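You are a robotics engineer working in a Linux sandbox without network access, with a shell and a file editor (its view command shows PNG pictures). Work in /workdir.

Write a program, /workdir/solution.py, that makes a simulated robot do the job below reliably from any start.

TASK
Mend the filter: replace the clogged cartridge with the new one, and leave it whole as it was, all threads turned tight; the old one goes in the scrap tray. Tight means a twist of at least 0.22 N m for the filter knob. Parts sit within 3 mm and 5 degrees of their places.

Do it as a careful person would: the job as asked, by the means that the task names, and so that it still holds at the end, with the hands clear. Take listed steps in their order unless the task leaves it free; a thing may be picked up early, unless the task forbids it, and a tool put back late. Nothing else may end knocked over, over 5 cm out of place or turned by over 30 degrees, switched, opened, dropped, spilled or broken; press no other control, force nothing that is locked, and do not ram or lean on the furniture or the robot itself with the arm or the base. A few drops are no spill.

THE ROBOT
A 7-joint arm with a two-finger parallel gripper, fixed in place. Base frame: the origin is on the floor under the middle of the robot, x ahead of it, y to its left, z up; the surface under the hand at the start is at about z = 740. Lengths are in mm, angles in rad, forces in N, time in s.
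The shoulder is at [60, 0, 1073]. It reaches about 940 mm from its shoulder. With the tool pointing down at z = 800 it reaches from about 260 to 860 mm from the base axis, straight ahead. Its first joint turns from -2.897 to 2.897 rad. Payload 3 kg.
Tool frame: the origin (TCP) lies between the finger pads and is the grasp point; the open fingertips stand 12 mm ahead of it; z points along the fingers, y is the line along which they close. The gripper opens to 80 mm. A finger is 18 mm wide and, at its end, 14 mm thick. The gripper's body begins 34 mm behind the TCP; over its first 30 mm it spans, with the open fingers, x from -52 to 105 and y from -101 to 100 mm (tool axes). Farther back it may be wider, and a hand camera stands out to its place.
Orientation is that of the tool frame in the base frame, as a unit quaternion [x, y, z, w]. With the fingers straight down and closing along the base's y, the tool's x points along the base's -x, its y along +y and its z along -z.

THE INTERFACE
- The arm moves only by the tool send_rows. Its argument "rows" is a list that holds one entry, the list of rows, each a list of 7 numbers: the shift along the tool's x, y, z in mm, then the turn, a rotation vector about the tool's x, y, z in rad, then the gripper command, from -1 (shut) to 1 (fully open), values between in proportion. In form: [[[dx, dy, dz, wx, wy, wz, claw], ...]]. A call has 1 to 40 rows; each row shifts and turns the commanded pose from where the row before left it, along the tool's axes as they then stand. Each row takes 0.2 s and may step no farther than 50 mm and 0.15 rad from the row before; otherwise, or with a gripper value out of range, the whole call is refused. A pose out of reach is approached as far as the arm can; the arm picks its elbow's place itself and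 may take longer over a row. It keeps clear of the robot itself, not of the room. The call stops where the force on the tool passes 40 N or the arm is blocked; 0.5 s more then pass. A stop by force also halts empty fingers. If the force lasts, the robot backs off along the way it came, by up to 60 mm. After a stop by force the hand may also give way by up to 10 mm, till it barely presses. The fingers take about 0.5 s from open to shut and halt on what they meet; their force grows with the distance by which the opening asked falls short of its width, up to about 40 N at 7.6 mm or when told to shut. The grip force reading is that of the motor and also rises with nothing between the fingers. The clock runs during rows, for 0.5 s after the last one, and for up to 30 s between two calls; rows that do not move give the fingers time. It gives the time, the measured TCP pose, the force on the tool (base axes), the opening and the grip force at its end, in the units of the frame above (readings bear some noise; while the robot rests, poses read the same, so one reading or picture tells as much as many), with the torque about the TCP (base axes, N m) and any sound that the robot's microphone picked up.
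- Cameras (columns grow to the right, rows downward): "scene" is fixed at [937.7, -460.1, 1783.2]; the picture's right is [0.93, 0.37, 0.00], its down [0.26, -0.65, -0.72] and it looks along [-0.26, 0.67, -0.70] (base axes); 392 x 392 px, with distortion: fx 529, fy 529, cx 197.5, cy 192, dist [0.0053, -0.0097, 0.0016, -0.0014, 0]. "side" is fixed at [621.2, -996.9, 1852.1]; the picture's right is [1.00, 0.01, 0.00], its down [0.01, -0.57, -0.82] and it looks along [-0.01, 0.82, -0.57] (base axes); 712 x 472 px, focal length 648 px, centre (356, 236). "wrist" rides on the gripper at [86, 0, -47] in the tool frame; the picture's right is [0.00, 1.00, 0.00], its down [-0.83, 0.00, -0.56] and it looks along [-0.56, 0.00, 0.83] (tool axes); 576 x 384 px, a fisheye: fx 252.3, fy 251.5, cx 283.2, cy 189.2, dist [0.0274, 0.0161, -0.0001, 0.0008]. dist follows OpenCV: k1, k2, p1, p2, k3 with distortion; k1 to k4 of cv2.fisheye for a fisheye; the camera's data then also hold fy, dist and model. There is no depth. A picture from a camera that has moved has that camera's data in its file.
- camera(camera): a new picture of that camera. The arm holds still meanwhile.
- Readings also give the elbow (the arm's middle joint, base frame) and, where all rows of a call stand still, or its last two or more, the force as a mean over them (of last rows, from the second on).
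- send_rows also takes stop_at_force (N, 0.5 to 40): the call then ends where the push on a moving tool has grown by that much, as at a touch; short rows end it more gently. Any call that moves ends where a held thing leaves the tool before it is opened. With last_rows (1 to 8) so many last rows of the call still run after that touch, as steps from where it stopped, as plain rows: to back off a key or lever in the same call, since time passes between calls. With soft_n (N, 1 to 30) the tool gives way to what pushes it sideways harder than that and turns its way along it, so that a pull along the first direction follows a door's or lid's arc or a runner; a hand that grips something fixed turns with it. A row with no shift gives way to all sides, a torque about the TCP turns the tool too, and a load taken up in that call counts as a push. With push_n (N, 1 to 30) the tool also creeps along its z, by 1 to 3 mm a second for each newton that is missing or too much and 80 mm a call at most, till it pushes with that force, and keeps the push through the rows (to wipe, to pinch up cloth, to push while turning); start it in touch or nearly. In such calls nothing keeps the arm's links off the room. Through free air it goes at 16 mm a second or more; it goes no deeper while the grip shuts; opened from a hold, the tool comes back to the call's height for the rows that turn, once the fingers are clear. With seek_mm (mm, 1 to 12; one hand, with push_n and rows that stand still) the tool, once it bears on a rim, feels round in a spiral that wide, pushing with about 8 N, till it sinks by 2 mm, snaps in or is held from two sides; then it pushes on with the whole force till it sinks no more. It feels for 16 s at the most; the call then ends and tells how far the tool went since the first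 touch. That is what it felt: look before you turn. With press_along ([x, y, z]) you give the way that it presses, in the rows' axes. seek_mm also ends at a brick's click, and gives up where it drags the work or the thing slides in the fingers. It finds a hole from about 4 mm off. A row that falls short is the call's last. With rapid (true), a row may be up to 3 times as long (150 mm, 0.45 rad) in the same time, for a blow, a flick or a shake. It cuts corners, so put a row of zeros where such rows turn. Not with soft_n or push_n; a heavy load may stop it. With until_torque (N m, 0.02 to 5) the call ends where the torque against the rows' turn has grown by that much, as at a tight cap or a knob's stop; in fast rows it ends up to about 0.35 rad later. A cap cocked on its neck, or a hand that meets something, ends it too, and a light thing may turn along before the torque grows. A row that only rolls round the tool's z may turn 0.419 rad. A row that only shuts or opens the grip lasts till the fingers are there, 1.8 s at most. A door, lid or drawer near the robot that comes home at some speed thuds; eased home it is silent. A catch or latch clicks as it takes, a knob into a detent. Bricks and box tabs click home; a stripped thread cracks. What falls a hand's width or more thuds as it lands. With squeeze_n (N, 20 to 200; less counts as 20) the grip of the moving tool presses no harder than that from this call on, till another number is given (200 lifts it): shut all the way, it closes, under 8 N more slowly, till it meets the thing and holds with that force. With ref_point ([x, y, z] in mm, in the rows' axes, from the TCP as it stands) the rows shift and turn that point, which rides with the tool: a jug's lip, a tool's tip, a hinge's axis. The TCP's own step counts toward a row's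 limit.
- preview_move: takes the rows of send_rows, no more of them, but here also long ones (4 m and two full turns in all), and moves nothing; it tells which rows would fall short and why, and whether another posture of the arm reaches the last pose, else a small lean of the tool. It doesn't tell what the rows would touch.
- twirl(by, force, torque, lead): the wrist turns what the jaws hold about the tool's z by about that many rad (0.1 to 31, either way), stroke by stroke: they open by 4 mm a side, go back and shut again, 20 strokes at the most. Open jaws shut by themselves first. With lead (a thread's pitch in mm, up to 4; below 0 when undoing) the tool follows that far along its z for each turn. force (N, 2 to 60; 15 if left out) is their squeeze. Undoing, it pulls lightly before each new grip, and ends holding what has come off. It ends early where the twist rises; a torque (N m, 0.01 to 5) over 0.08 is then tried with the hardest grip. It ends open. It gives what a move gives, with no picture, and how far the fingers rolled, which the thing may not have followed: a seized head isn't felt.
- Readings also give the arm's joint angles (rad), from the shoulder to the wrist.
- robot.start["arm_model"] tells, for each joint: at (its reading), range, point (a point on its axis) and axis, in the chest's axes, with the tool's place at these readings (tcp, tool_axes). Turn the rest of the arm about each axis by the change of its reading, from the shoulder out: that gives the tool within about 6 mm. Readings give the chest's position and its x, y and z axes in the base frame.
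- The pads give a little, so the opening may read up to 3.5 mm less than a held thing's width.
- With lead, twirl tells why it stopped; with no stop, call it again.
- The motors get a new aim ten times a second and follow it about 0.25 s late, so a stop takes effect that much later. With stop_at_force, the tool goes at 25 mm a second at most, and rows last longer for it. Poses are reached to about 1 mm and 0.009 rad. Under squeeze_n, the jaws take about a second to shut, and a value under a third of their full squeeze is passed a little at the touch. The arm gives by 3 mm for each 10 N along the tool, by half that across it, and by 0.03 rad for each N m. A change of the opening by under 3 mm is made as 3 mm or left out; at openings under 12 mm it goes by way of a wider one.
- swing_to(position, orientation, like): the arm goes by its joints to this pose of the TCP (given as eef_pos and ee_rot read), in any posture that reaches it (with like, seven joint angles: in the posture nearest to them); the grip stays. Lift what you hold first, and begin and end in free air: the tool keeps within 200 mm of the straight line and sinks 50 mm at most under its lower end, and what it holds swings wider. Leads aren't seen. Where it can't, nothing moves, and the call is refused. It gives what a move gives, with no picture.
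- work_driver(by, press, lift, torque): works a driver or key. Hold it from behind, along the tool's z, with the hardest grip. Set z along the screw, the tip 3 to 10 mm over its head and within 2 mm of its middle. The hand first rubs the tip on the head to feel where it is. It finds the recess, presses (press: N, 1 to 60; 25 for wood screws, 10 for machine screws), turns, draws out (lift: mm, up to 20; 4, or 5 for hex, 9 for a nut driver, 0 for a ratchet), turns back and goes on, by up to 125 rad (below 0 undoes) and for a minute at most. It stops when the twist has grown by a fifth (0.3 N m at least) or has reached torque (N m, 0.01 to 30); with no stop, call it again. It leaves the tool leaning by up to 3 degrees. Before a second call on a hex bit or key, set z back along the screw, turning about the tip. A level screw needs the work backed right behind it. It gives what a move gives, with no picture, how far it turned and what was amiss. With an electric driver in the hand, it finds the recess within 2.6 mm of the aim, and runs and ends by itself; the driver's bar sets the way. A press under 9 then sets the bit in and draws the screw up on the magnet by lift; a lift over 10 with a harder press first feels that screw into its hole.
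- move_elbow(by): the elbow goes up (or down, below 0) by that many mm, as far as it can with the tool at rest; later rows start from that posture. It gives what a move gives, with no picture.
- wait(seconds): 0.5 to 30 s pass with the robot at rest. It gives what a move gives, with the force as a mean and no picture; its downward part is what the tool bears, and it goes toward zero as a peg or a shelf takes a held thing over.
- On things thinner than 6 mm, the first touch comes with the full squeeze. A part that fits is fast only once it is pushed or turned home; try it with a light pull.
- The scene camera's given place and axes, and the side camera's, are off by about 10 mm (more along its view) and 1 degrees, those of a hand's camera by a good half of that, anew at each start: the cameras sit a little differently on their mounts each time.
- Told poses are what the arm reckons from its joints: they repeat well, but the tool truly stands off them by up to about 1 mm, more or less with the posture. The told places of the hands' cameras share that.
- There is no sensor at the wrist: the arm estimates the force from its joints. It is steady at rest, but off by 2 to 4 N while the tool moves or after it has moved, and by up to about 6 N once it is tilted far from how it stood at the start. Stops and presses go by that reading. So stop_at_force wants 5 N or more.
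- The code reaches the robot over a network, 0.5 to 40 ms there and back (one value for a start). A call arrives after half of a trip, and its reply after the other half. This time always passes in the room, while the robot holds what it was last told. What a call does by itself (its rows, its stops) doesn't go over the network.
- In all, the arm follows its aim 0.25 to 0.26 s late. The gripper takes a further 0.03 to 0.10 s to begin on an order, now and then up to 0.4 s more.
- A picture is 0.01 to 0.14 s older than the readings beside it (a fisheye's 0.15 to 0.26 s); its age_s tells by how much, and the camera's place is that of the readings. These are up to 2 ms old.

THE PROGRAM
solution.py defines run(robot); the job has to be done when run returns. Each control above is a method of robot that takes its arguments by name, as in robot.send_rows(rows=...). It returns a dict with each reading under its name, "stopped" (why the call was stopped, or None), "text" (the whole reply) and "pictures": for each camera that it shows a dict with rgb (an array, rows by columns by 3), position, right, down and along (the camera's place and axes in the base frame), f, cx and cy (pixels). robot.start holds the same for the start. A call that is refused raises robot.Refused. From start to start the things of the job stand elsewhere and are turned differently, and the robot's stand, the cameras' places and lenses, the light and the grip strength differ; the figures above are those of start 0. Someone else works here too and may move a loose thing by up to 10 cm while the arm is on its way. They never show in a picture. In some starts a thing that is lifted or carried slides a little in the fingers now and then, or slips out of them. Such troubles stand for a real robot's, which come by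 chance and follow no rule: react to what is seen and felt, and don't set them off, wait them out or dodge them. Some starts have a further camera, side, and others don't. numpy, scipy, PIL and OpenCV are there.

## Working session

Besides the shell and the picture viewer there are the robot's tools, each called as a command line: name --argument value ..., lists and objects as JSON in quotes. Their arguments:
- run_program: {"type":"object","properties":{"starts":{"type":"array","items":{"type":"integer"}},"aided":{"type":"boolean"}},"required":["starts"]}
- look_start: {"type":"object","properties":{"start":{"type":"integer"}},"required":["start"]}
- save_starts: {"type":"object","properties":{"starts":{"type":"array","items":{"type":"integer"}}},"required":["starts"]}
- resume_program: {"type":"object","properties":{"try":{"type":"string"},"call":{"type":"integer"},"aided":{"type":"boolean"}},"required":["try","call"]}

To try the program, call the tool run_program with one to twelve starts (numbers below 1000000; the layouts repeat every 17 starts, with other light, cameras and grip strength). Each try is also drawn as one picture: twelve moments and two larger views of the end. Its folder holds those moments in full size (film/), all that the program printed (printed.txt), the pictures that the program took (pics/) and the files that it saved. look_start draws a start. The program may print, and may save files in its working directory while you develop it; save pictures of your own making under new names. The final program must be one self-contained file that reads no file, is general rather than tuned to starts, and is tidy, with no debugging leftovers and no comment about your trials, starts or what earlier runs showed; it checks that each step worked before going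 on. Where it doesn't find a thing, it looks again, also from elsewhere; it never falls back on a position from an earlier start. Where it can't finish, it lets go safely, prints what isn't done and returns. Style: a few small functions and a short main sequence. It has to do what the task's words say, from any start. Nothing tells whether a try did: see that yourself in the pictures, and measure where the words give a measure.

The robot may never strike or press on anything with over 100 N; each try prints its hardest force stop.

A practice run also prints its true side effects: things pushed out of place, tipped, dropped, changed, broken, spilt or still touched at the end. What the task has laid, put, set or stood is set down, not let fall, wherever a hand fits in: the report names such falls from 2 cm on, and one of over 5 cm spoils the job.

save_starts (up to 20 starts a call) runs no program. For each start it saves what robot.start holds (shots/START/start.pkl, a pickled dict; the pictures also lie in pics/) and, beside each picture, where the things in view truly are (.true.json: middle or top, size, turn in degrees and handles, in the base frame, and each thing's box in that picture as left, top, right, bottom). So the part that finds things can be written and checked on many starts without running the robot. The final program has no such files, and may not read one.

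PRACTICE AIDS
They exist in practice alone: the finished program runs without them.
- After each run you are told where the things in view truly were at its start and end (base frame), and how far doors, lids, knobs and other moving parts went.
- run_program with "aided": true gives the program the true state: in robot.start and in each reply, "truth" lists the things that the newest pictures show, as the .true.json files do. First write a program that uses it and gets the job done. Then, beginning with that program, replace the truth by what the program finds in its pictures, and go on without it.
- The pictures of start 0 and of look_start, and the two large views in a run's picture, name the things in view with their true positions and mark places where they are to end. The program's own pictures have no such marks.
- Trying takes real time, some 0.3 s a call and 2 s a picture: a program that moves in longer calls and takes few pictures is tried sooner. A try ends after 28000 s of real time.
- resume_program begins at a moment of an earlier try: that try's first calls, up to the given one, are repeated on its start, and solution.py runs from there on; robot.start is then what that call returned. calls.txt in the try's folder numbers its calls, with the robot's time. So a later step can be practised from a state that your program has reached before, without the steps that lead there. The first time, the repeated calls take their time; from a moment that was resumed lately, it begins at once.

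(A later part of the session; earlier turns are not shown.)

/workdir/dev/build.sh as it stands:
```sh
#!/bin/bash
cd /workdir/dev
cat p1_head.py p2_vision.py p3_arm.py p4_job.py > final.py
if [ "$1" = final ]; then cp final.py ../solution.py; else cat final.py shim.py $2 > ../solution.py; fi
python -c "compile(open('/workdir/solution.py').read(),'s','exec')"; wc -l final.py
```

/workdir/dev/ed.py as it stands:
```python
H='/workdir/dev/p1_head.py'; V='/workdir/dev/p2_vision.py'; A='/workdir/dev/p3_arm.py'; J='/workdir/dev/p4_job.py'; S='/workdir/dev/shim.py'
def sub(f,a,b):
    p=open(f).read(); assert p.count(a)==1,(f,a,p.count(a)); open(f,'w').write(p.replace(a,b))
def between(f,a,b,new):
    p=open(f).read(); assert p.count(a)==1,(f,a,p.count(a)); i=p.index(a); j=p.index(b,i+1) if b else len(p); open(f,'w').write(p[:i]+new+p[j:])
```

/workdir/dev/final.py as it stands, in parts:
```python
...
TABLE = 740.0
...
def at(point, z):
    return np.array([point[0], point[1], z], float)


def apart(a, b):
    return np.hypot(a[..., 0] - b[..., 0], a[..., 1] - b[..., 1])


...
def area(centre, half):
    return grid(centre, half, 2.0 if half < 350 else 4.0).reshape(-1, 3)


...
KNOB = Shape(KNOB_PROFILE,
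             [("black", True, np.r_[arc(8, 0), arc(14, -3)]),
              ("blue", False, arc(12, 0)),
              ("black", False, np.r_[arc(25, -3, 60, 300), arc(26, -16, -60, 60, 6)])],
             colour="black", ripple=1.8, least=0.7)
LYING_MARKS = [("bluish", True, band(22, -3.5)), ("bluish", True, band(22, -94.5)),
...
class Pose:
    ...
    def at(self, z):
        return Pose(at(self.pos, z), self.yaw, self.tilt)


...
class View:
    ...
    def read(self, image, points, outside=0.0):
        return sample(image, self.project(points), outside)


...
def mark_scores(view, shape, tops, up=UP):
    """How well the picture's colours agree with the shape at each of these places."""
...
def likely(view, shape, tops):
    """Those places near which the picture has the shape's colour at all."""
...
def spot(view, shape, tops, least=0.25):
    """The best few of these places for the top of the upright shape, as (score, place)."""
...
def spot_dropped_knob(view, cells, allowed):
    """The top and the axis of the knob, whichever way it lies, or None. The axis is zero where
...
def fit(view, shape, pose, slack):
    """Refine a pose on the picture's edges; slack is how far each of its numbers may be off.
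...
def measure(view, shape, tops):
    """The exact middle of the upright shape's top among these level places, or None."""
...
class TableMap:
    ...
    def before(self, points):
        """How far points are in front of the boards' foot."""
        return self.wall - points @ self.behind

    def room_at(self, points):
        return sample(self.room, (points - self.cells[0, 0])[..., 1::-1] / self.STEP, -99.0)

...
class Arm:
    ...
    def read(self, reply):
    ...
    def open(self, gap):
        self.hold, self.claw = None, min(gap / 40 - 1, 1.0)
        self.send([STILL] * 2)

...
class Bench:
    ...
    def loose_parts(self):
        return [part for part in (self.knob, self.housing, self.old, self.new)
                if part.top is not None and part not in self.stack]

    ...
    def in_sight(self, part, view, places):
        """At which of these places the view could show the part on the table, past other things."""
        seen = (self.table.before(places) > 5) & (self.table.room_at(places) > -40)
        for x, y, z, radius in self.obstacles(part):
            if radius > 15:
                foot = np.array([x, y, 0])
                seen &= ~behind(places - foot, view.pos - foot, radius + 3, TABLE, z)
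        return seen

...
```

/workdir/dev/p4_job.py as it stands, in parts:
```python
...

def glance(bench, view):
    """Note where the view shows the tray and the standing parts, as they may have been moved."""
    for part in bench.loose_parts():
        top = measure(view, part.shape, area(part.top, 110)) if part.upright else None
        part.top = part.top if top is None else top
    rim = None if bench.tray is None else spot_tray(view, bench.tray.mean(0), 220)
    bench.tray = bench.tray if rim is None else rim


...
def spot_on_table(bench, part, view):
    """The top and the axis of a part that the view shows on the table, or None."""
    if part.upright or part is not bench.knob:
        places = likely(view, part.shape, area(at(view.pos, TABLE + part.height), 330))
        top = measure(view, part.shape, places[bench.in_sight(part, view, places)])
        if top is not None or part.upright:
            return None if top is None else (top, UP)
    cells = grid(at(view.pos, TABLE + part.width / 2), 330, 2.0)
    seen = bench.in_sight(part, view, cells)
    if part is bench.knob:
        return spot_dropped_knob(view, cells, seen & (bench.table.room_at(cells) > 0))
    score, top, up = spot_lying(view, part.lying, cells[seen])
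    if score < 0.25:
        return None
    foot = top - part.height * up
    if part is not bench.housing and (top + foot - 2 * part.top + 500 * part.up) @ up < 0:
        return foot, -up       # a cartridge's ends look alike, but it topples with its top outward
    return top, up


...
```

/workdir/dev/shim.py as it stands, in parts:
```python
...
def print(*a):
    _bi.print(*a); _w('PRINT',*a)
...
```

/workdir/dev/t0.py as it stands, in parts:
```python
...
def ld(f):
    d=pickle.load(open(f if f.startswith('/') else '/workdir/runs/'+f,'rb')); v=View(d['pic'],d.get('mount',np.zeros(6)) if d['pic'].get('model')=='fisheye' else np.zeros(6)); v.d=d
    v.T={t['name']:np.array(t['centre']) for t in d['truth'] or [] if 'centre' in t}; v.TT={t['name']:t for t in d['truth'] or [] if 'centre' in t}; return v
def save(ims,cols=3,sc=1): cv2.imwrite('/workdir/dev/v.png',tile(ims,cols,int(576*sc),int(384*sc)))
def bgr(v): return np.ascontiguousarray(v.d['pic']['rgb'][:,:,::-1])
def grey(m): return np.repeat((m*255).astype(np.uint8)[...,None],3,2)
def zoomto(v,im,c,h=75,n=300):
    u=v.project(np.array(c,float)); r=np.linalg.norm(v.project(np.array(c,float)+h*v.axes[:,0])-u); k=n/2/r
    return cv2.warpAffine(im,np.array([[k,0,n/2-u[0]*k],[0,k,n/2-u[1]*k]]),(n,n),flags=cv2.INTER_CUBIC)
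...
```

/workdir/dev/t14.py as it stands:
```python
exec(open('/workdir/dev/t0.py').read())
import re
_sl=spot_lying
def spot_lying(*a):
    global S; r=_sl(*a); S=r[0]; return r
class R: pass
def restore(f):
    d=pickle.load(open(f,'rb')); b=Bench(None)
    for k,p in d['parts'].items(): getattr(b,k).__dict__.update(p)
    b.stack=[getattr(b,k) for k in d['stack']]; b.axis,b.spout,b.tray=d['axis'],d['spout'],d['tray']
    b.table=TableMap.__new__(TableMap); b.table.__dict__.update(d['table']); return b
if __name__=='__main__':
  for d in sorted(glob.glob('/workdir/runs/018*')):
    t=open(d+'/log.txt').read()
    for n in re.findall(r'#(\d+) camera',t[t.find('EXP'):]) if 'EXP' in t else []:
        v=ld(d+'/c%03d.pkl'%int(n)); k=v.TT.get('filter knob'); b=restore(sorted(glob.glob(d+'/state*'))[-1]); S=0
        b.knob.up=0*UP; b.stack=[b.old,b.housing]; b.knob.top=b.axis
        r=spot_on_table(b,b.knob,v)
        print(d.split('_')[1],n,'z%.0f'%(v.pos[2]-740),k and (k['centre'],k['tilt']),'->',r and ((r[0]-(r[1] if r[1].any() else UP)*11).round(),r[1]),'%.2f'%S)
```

```bash
cd /workdir/dev && python - <<'E'
from ed import *
sub(H,'ripple=1.8, least=0.7)','ripple=1.8, least=0.6)')
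sub(A,'''        """At which of these places the view could show the part on the table, past other things."""
        seen = (self.table.before(places) > 5) & (self.table.room_at(places) > -40)
''','''        """At which of these places the view could show the part on the table, past other things.
        The knob is not looked for in the clutter, where many things resemble it."""
        least_room = -5 if part is self.knob else -40
        seen = (self.table.before(places) > 5) & (self.table.room_at(places) > least_room)
''')
sub(J,'''def glance(bench, view):''','''def spot_standing(bench, part, view, places):
    """The top of a part that the view shows upright at one of these places, or None."""
    places = likely(view, part.shape, places)
    return measure(view, part.shape, places[bench.in_sight(part, view, places)])


def glance(bench, view):''')
sub(J,'top = measure(view, part.shape, area(part.top, 110)) if part.upright else None','top = spot_standing(bench, part, view, area(part.top, 110)) if part.upright else None')
sub(J,'''        places = likely(view, part.shape, area(at(view.pos, TABLE + part.height), 330))
        top = measure(view, part.shape, places[bench.in_sight(part, view, places)])
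''','''        top = spot_standing(bench, part, view, area(at(view.pos, TABLE + part.height), 330))
''')
sub(J,'spot_dropped_knob(view, cells, seen & (bench.table.room_at(cells) > 0))','spot_dropped_knob(view, cells, seen)')
E
./build.sh dev; cat > t26.py <<'E'
# replays glance on every saved picture and reports wrong updates
__name__='x'; exec(open('/workdir/dev/t14.py').read())
NM={'knob':'filter knob','housing':'clear filter housing','old':'clogged cartridge','new':'cartridge'}
tot=hit=0
for d in sorted(sum([glob.glob('/workdir/runs/%s*'%a) for a in sys.argv[1:]],[])):
    sts=sorted(glob.glob(d+'/state*'))
    for f in sorted(glob.glob(d+'/c*.pkl')):
        n=int(f[-7:-4]); st=[s for s in sts if int(s[-6:-3])<n][-1]
        if int(st[-6:-3])==0 or n>260: continue
        v=ld(f)
        if v.d['gap']>30 and v.d['gap']<58.3 or v.pos[2]<1040: continue
        b=restore(st)
        for k,nm in NM.items():
            p=getattr(b,k)
            if p in b.loose_parts() and p.upright and p.top[2]<850:
                r=spot_standing(b,p,v,area(p.top,110)); tot+=1
                if r is not None:
                    hit+=1
                    if nm not in v.T or apart(r,v.T[nm])>10: print(d[14:],n,k,p.top,r,v.T.get(nm))
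print(tot,hit)
E
timeout 570 python t26.py 028 023
```

```text
1358 final.py
028_start5002 131 old [470.8 471.9 838. ] [472.4 477.2 838. ] [476. 467. 793.]
028_start5011 67 knob [619.6 141.3 763.1] [740.5  36.4 763.1] [620. 141. 751.]
028_start5011 69 knob [619.6 141.3 763.1] [740.6  36.8 763.1] [620. 141. 751.]
028_start5011 87 knob [740.6  36.8 763.1] [732.   38.6 763.1] [620. 141. 751.]
706 345
```

```bash
cd /workdir/dev && cat > t27.py <<'E'
__name__='x'; exec(open('/workdir/dev/t14.py').read())
d='/workdir/runs/028_start5011'; ims=[]
for n in (67,69):
    v=ld(d+'/c%03d.pkl'%n); st=[f for f in sorted(glob.glob(d+'/state*')) if int(f[-6:-3])<n][-1]; b=restore(st)
    print(b.new.top,v.T,v.pos)
    places=likely(v,KNOB,area(b.knob.top,110)); places=places[b.in_sight(b.knob,v,places)]
    for s,r in spot(v,KNOB,places,0.3):
        pose,share=fit(v,KNOB,r,(5,5,0,0,0)); print('  ',round(s,2),r,round(share,2),pose,mark_scores(v,KNOB,pose[None,:3]))
    K=np.array([740.5,36.4,763]); ims+= [bgr(v),grey(v.colour['black']),cv2.resize(np.hstack([zoomto(v,bgr(v),K,65),zoomto(v,grey(v.colour['black']),K,65)]),(576,384))]
save(ims,3,0.9)
E
python t27.py
```

```text
[745.1  27.2 838. ] {'cartridge': array([745.,  26., 789.]), 'clear filter housing': array([644., 425., 794.]), 'filter knob': array([620., 141., 751.]), 'clogged cartridge': array([739., 265., 813.]), 'filter base': array([747., 260., 813.]), 'filter leaflet': array([996., 409., 873.]), 'scrap tray': array([500., 340., 752.]), 'torch canister': array([940.,  49., 775.]), 'syrup caddy leaflet': array([758., 651., 873.])} [ 652.1  237.1 1054.3]
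   0.62 [729.6  47.3 763.1] 0.72 [740.5  36.4 763.1   0.    0. ] [0.8]
[745.1  27.2 838. ] {'cartridge': array([745.,  26., 789.]), 'clear filter housing': array([644., 425., 794.]), 'filter knob': array([620., 141., 751.]), 'clogged cartridge': array([739., 265., 813.]), 'filter base': array([747., 260., 813.]), 'filter leaflet': array([996., 409., 873.]), 'scrap tray': array([500., 340., 752.]), 'torch canister': array([940.,  49., 775.]), 'syrup caddy leaflet': array([758., 651., 873.])} [ 651.7  236.8 1055.3]
   0.59 [729.6  47.3 763.1] 0.74 [740.6  36.8 763.1   0.    0. ] [0.8]
```

View /workdir/dev/v.png

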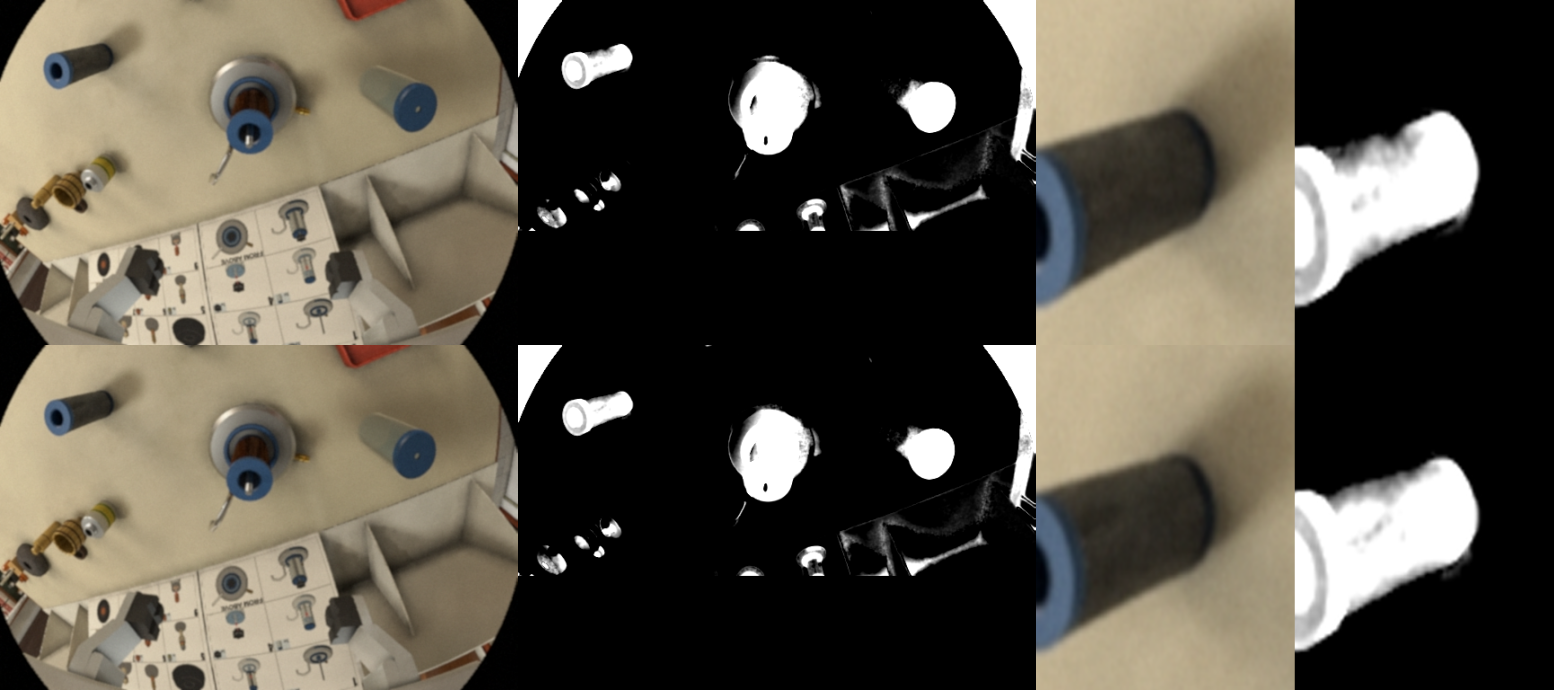

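```bash
cd /workdir/dev && python - <<'E'
from ed import *
sub(J,'''    return measure(view, part.shape, places[bench.in_sight(part, view, places)])
''','''    top = measure(view, part.shape, places[bench.in_sight(part, view, places)])
    return top if top is not None and bench.in_sight(part, view, top[None])[0] else None
''')
E
./build.sh dev; timeout 570 python t26.py 028 017 019
```

```text
1359 final.py
019_start27 47 new [864.2  99.3 838. ] [863.5  99.5 838. ] None
019_start5 65 new [816.4  84.4 838. ] [816.8  85.  838. ] None
019_start5 84 new [715.2 -18.6 838.8] [714.2 -20.  838.8] None
028_start5002 131 old [470.8 471.9 838. ] [472.4 477.2 838. ] [476. 467. 793.]
802 407
```

run_program --starts '[5007,5011,70001,70002,70003,70004,70005,70006,70007,70008,70009,70010]' --aided true

```text
start 5007: the program ran to its end; ended at 715 s after 191 calls; force stops 0; side effects: none; picture: runs/029_start5007/film.png
truly, at the start (base frame, mm): cartridge middle [491.0, 289.0, 789.0], turned -33.0 degrees; clear filter housing middle [633.0, 300.0, 818.0], turned -45.0 degrees; filter knob middle [633.0, 300.0, 883.0], turned -45.0 degrees; clogged cartridge middle [633.0, 300.0, 813.0], turned -45.0 degrees; scrap tray top [423.0, 449.0, 744.0], turned -65.0 degrees; scrap tray middle [423.0, 449.0, 752.0], turned -65.0 degrees; filter base middle [641.0, 295.0, 813.0], turned -45.0 degrees
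truly, at the end (base frame, mm): cartridge middle [632.0, 302.0, 813.0], turned -30.0 degrees; clear filter housing middle [633.0, 302.0, 818.0], turned -46.0 degrees; filter knob middle [633.0, 301.0, 883.0], turned -70.0 degrees; clogged cartridge middle [424.0, 453.0, 793.0], turned -42.0 degrees; scrap tray top [423.0, 449.0, 744.0], turned -65.0 degrees; scrap tray middle [423.0, 449.0, 752.0], turned -65.0 degrees; filter base middle [641.0, 296.0, 813.0], turned -46.0 degrees; syrup caddy leaflet middle [652.0, 687.0, 873.0], turned 135.0 degrees
The filter has its new cartridge and is closed tight; the old one is in the tray.

start 5011: the program ran to its end; ended at 744 s after 214 calls; force stops 0; side effects: none; picture: runs/029_start5011/film.png
truly, at the start (base frame, mm): cartridge middle [745.0, 26.0, 789.0], turned 167.0 degrees; clear filter housing middle [739.0, 265.0, 818.0], turned -45.0 degrees; filter knob middle [739.0, 265.0, 883.0], turned -45.0 degrees; clogged cartridge middle [739.0, 265.0, 813.0], turned -45.0 degrees; scrap tray top [500.0, 340.0, 744.0], turned -38.0 degrees; scrap tray middle [500.0, 340.0, 752.0], turned -38.0 degrees
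truly, at the end (base frame, mm): cartridge middle [739.0, 266.0, 813.0], turned 146.0 degrees; clear filter housing middle [740.0, 265.0, 818.0], turned -51.0 degrees; filter knob middle [739.0, 265.0, 883.0], turned -64.0 degrees; clogged cartridge middle [499.0, 349.0, 793.0], turned -44.0 degrees; scrap tray top [500.0, 340.0, 744.0], turned -38.0 degrees; scrap tray middle [500.0, 340.0, 752.0], turned -38.0 degrees; filter base middle [747.0, 260.0, 813.0], turned -45.0 degrees; syrup caddy leaflet middle [758.0, 651.0, 873.0], turned 135.0 degrees
Trying to scrap the clogged cartridge: the clogged cartridge slipped out of the fingers
Trying to fit the new cartridge: the new cartridge slipped out of the fingers
The filter has its new cartridge and is closed tight; the old one is in the tray.

start 70001: the program ran to its end; ended at 867 s after 264 calls; force stops 0; side effects: none; picture: runs/029_start70001/film.png
truly, at the start (base frame, mm): cartridge middle [654.0, 268.0, 789.0], turned -110.0 degrees; clear filter housing middle [527.0, 406.0, 818.0], turned -45.0 degrees; filter knob middle [527.0, 406.0, 883.0], turned -45.0 degrees; clogged cartridge middle [527.0, 406.0, 813.0], turned -45.0 degrees; scrap tray top [299.0, 520.0, 744.0], turned -31.0 degrees
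truly, at the end (base frame, mm): cartridge middle [528.0, 405.0, 813.0], turned 165.0 degrees; clear filter housing middle [528.0, 404.0, 818.0], turned -28.0 degrees; filter knob middle [527.0, 405.0, 883.0], turned -60.0 degrees; clogged cartridge middle [302.0, 523.0, 793.0], turned -42.0 degrees; scrap tray top [299.0, 520.0, 744.0], turned -31.0 degrees; scrap tray middle [299.0, 520.0, 752.0], turned -31.0 degrees; filter base middle [535.0, 399.0, 813.0], turned -48.0 degrees; syrup caddy leaflet middle [546.0, 793.0, 873.0], turned 135.0 degrees
Trying to fit the new cartridge: the new cartridge slipped out of the fingers
Trying to fit the new cartridge: the new cartridge slipped out of the fingers
The filter has its new cartridge and is closed tight; the old one is in the tray.

start 70002: the program ran to its end; ended at 717 s after 188 calls; force stops 0; side effects: none; picture: runs/029_start70002/film.png
truly, at the start (base frame, mm): cartridge middle [745.0, 26.0, 789.0], turned 167.0 degrees; clear filter housing middle [739.0, 265.0, 818.0], turned -45.0 degrees; filter knob middle [739.0, 265.0, 883.0], turned -45.0 degrees; clogged cartridge middle [739.0, 265.0, 813.0], turned -45.0 degrees; scrap tray top [500.0, 340.0, 744.0], turned -38.0 degrees
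truly, at the end (base frame, mm): cartridge middle [740.0, 266.0, 813.0], turned 166.0 degrees; clear filter housing middle [739.0, 266.0, 818.0], turned -43.0 degrees; filter knob middle [739.0, 266.0, 883.0], turned -60.0 degrees; clogged cartridge middle [499.0, 347.0, 793.0], turned -39.0 degrees; scrap tray top [500.0, 340.0, 744.0], turned -38.0 degrees; scrap tray middle [500.0, 340.0, 752.0], turned -38.0 degrees; filter base middle [746.0, 260.0, 813.0], turned -46.0 degrees; syrup caddy leaflet middle [758.0, 651.0, 873.0], turned 135.0 degrees
The filter has its new cartridge and is closed tight; the old one is in the tray.

start 70003: the program ran to its end; ended at 851 s after 243 calls; force stops 0; side effects: none; picture: runs/029_start70003/film.png
truly, at the start (base frame, mm): cartridge middle [550.0, 683.0, 789.0], turned -31.0 degrees; clear filter housing middle [385.0, 610.0, 818.0], turned 0.0 degrees; filter knob middle [385.0, 610.0, 883.0], turned 0.0 degrees; clogged cartridge middle [385.0, 610.0, 813.0], turned 0.0 degrees; scrap tray top [99.0, 563.0, 744.0], turned -23.0 degrees; scrap tray middle [99.0, 563.0, 752.0], turned -23.0 degrees
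truly, at the end (base frame, mm): cartridge middle [385.0, 608.0, 813.0], turned -25.0 degrees; clear filter housing middle [385.0, 609.0, 818.0], turned -2.0 degrees; filter knob middle [385.0, 609.0, 883.0], turned -83.0 degrees; clogged cartridge middle [97.0, 568.0, 793.0], turned 46.0 degrees; scrap tray top [99.0, 563.0, 744.0], turned -23.0 degrees; scrap tray middle [99.0, 563.0, 752.0], turned -23.0 degrees; syrup caddy leaflet middle [125.0, 896.0, 873.0], turned -180.0 degrees; filter base middle [394.0, 611.0, 813.0], turned -1.0 degrees
Trying to scrap the clogged cartridge: the clogged cartridge slipped out of the fingers
The filter has its new cartridge and is closed tight; the old one is in the tray.

start 70004: the program ran to its end; ended at 743 s after 215 calls; force stops 0; side effects: none; picture: runs/029_start70004/film.png
truly, at the start (base frame, mm): cartridge middle [870.0, 131.0, 789.0], turned 92.0 degrees; clear filter housing middle [774.0, 230.0, 818.0], turned -45.0 degrees; filter knob middle [774.0, 230.0, 883.0], turned -45.0 degrees; clogged cartridge middle [774.0, 230.0, 813.0], turned -45.0 degrees; scrap tray top [556.0, 360.0, 744.0], turned -51.0 degrees; scrap tray middle [556.0, 360.0, 752.0], turned -51.0 degrees; filter base middle [782.0, 224.0, 813.0], turned -45.0 degrees
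truly, at the end (base frame, mm): cartridge middle [774.0, 227.0, 813.0], turned 87.0 degrees; clear filter housing middle [774.0, 227.0, 818.0], turned -51.0 degrees; filter knob middle [774.0, 228.0, 883.0], turned -75.0 degrees; clogged cartridge middle [557.0, 366.0, 793.0], turned -38.0 degrees; scrap tray top [556.0, 360.0, 744.0], turned -51.0 degrees; scrap tray middle [556.0, 360.0, 752.0], turned -51.0 degrees; filter base middle [782.0, 222.0, 813.0], turned -49.0 degrees; syrup caddy leaflet middle [793.0, 616.0, 873.0], turned 135.0 degrees
The filter has its new cartridge and is closed tight; the old one is in the tray.

start 70005: the program ran to its end; ended at 934 s after 294 calls; force stops 1, the hardest at 40 N; side effects: none; picture: runs/029_start70005/film.png
truly, at the start (base frame, mm): cartridge middle [807.0, 124.0, 789.0], turned 21.0 degrees; clear filter housing middle [739.0, 265.0, 818.0], turned -45.0 degrees; filter knob middle [739.0, 265.0, 883.0], turned -45.0 degrees; clogged cartridge middle [739.0, 265.0, 813.0], turned -45.0 degrees; scrap tray top [496.0, 425.0, 744.0], turned -19.0 degrees; scrap tray middle [496.0, 425.0, 752.0], turned -19.0 degrees
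truly, at the end (base frame, mm): cartridge middle [738.0, 264.0, 813.0], turned -144.0 degrees; clear filter housing middle [739.0, 264.0, 818.0], turned -127.0 degrees; filter knob middle [739.0, 264.0, 883.0], turned -85.0 degrees; clogged cartridge middle [501.0, 429.0, 793.0], turned -45.0 degrees; scrap tray top [496.0, 425.0, 744.0], turned -19.0 degrees; scrap tray middle [496.0, 425.0, 752.0], turned -19.0 degrees; filter base middle [746.0, 259.0, 813.0], turned -47.0 degrees; syrup caddy leaflet middle [758.0, 651.0, 873.0], turned 135.0 degrees
Trying to fit the new cartridge: the new cartridge slipped out of the fingers
Trying to fit the new cartridge: the new cartridge slipped out of the fingers
Trying to screw the knob on: the knob slipped out of the fingers
The filter has its new cartridge and is closed tight; the old one is in the tray.

start 70006: the program ran to its end; ended at 878 s after 267 calls; force stops 0; side effects: none; picture: runs/029_start70006/film.png
truly, at the start (base frame, mm): cartridge middle [816.0, 221.0, 789.0], turned -83.0 degrees; clear filter housing middle [704.0, 301.0, 818.0], turned -45.0 degrees; filter knob middle [704.0, 301.0, 883.0], turned -45.0 degrees; clogged cartridge middle [704.0, 301.0, 813.0], turned -45.0 degrees; scrap tray top [509.0, 391.0, 744.0], turned -55.0 degrees; scrap tray middle [509.0, 391.0, 752.0], turned -55.0 degrees
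truly, at the end (base frame, mm): cartridge middle [704.0, 301.0, 813.0], turned -75.0 degrees; clear filter housing middle [704.0, 301.0, 818.0], turned -28.0 degrees; filter knob middle [703.0, 300.0, 883.0], turned -69.0 degrees; clogged cartridge middle [512.0, 395.0, 793.0], turned -40.0 degrees; scrap tray top [509.0, 391.0, 744.0], turned -55.0 degrees; scrap tray middle [509.0, 391.0, 752.0], turned -55.0 degrees; filter base middle [711.0, 295.0, 813.0], turned -46.0 degrees; syrup caddy leaflet middle [722.0, 687.0, 873.0], turned 135.0 degrees
Trying to put the housing on: the housing is not to be seen
The filter has its new cartridge and is closed tight; the old one is in the tray.

start 70007: the program ran to its end; ended at 892 s after 388 calls; force stops 0; side effects: none; picture: runs/029_start70007/film.png
truly, at the start (base frame, mm): cartridge middle [588.0, 543.0, 789.0], turned 37.0 degrees; clear filter housing middle [385.0, 548.0, 818.0], turned -45.0 degrees; filter knob middle [385.0, 548.0, 883.0], turned -45.0 degrees; clogged cartridge middle [385.0, 548.0, 813.0], turned -45.0 degrees; scrap tray top [144.0, 606.0, 744.0], turned -21.0 degrees; torch canister middle [587.0, 332.0, 775.0], turned -45.0 degrees; torch basket middle [647.0, 265.0, 775.0], turned -45.0 degrees; bamboo stem middle [686.0, 191.0, 785.0], turned -45.0 degrees; rattan collar middle [735.0, 247.0, 748.0], turned -45.0 degrees; filter base middle [393.0, 543.0, 813.0], turned -45.0 degrees
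truly, at the end (base frame, mm): cartridge middle [439.0, 383.0, 789.0], turned 58.0 degrees; clear filter housing middle [385.0, 546.0, 818.0], turned -45.0 degrees; filter knob middle [372.0, 528.0, 883.0], turned -13.0 degrees; clogged cartridge middle [385.0, 547.0, 813.0], turned -45.0 degrees; scrap tray top [144.0, 606.0, 744.0], turned -21.0 degrees; torch basket middle [647.0, 265.0, 775.0], turned -45.0 degrees; bamboo stem middle [686.0, 191.0, 785.0], turned -45.0 degrees; torch canister middle [587.0, 332.0, 775.0], turned -45.0 degrees; rattan collar middle [735.0, 247.0, 748.0], turned -45.0 degrees
Trying to take the knob off: the knob slipped out of the fingers
Trying to take the knob off: the knob does not stay in view
Trying to take the knob off: the knob does not stay in view
Trying to take the knob off: the knob does not stay in view
Trying to take the knob off: the knob does not stay in view
Trying to take the knob off: the knob does not stay in view
Trying to take the knob off: the knob is not to be seen
Trying to take the knob off: the knob is not to be seen
Trying to take the knob off: the knob is not to be seen
Trying to take the knob off: the knob is not to be seen
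Not done: take the knob off, take the housing off, scrap the clogged cartridge, fit the new cartridge, put the housing on, screw the knob on, see that the clogged cartridge is still in the tray

start 70008: the program ran to its end; ended at 702 s after 186 calls; force stops 0; side effects: none; picture: runs/029_start70008/film.png
truly, at the start (base frame, mm): cartridge middle [648.0, -582.0, 789.0], turned 177.0 degrees; clear filter housing middle [610.0, -435.0, 818.0], turned -90.0 degrees; filter knob middle [610.0, -435.0, 883.0], turned -90.0 degrees; clogged cartridge middle [610.0, -435.0, 813.0], turned -90.0 degrees; scrap tray top [508.0, -151.0, 744.0], turned -74.0 degrees
truly, at the end (base frame, mm): cartridge middle [609.0, -436.0, 813.0], turned -179.0 degrees; clear filter housing middle [610.0, -435.0, 818.0], turned -92.0 degrees; filter knob middle [610.0, -435.0, 883.0], turned -98.0 degrees; clogged cartridge middle [513.0, -148.0, 793.0], turned -89.0 degrees; scrap tray top [508.0, -151.0, 744.0], turned -74.0 degrees; scrap tray middle [508.0, -151.0, 752.0], turned -74.0 degrees; filter base middle [611.0, -444.0, 813.0], turned -92.0 degrees; syrup caddy leaflet middle [896.0, -175.0, 873.0], turned 90.0 degrees
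The filter has its new cartridge and is closed tight; the old one is in the tray.

start 70009: the program ran to its end; ended at 872 s after 254 calls; force stops 0; side effects: none; picture: runs/029_start70009/film.png
truly, at the start (base frame, mm): cartridge middle [902.0, 18.0, 789.0], turned -39.0 degrees; clear filter housing middle [774.0, 159.0, 818.0], turned -45.0 degrees; filter knob middle [774.0, 159.0, 883.0], turned -45.0 degrees; clogged cartridge middle [774.0, 159.0, 813.0], turned -45.0 degrees; scrap tray top [586.0, 430.0, 744.0], turned -77.0 degrees; scrap tray middle [586.0, 430.0, 752.0], turned -77.0 degrees
truly, at the end (base frame, mm): cartridge middle [775.0, 161.0, 813.0], turned -50.0 degrees; clear filter housing middle [774.0, 160.0, 818.0], turned -43.0 degrees; filter knob middle [775.0, 160.0, 883.0], turned -81.0 degrees; clogged cartridge middle [580.0, 436.0, 793.0], turned 173.0 degrees; scrap tray top [586.0, 430.0, 744.0], turned -77.0 degrees; scrap tray middle [586.0, 430.0, 752.0], turned -77.0 degrees; syrup caddy leaflet middle [793.0, 545.0, 873.0], turned 135.0 degrees; syrup pump middle [820.0, 750.0, 819.0], turned 135.0 degrees; filter base middle [782.0, 155.0, 813.0], turned -47.0 degrees
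Trying to scrap the clogged cartridge: the clogged cartridge slipped out of the fingers
The filter has its new cartridge and is closed tight; the old one is in the tray.

start 70010: the program ran to its end; ended at 870 s after 243 calls; force stops 0; side effects: none; picture: runs/029_start70010/film.png
truly, at the start (base frame, mm): cartridge middle [861.0, 263.0, 789.0], turned -105.0 degrees; clear filter housing middle [704.0, 301.0, 818.0], turned -45.0 degrees; filter knob middle [704.0, 301.0, 883.0], turned -45.0 degrees; clogged cartridge middle [704.0, 301.0, 813.0], turned -45.0 degrees; scrap tray top [478.0, 460.0, 744.0], turned -65.0 degrees
truly, at the end (base frame, mm): cartridge middle [704.0, 300.0, 813.0], turned -108.0 degrees; clear filter housing middle [704.0, 300.0, 818.0], turned -49.0 degrees; filter knob middle [703.0, 299.0, 883.0], turned -156.0 degrees; clogged cartridge middle [469.0, 461.0, 793.0], turned -43.0 degrees; scrap tray top [478.0, 460.0, 744.0], turned -65.0 degrees; scrap tray middle [478.0, 460.0, 752.0], turned -65.0 degrees; filter base middle [711.0, 294.0, 813.0], turned -44.0 degrees; syrup caddy leaflet middle [722.0, 687.0, 873.0], turned 135.0 degrees
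Trying to screw the knob on: the knob does not go down on the rod
The filter has its new cartridge and is closed tight; the old one is in the tray.
```

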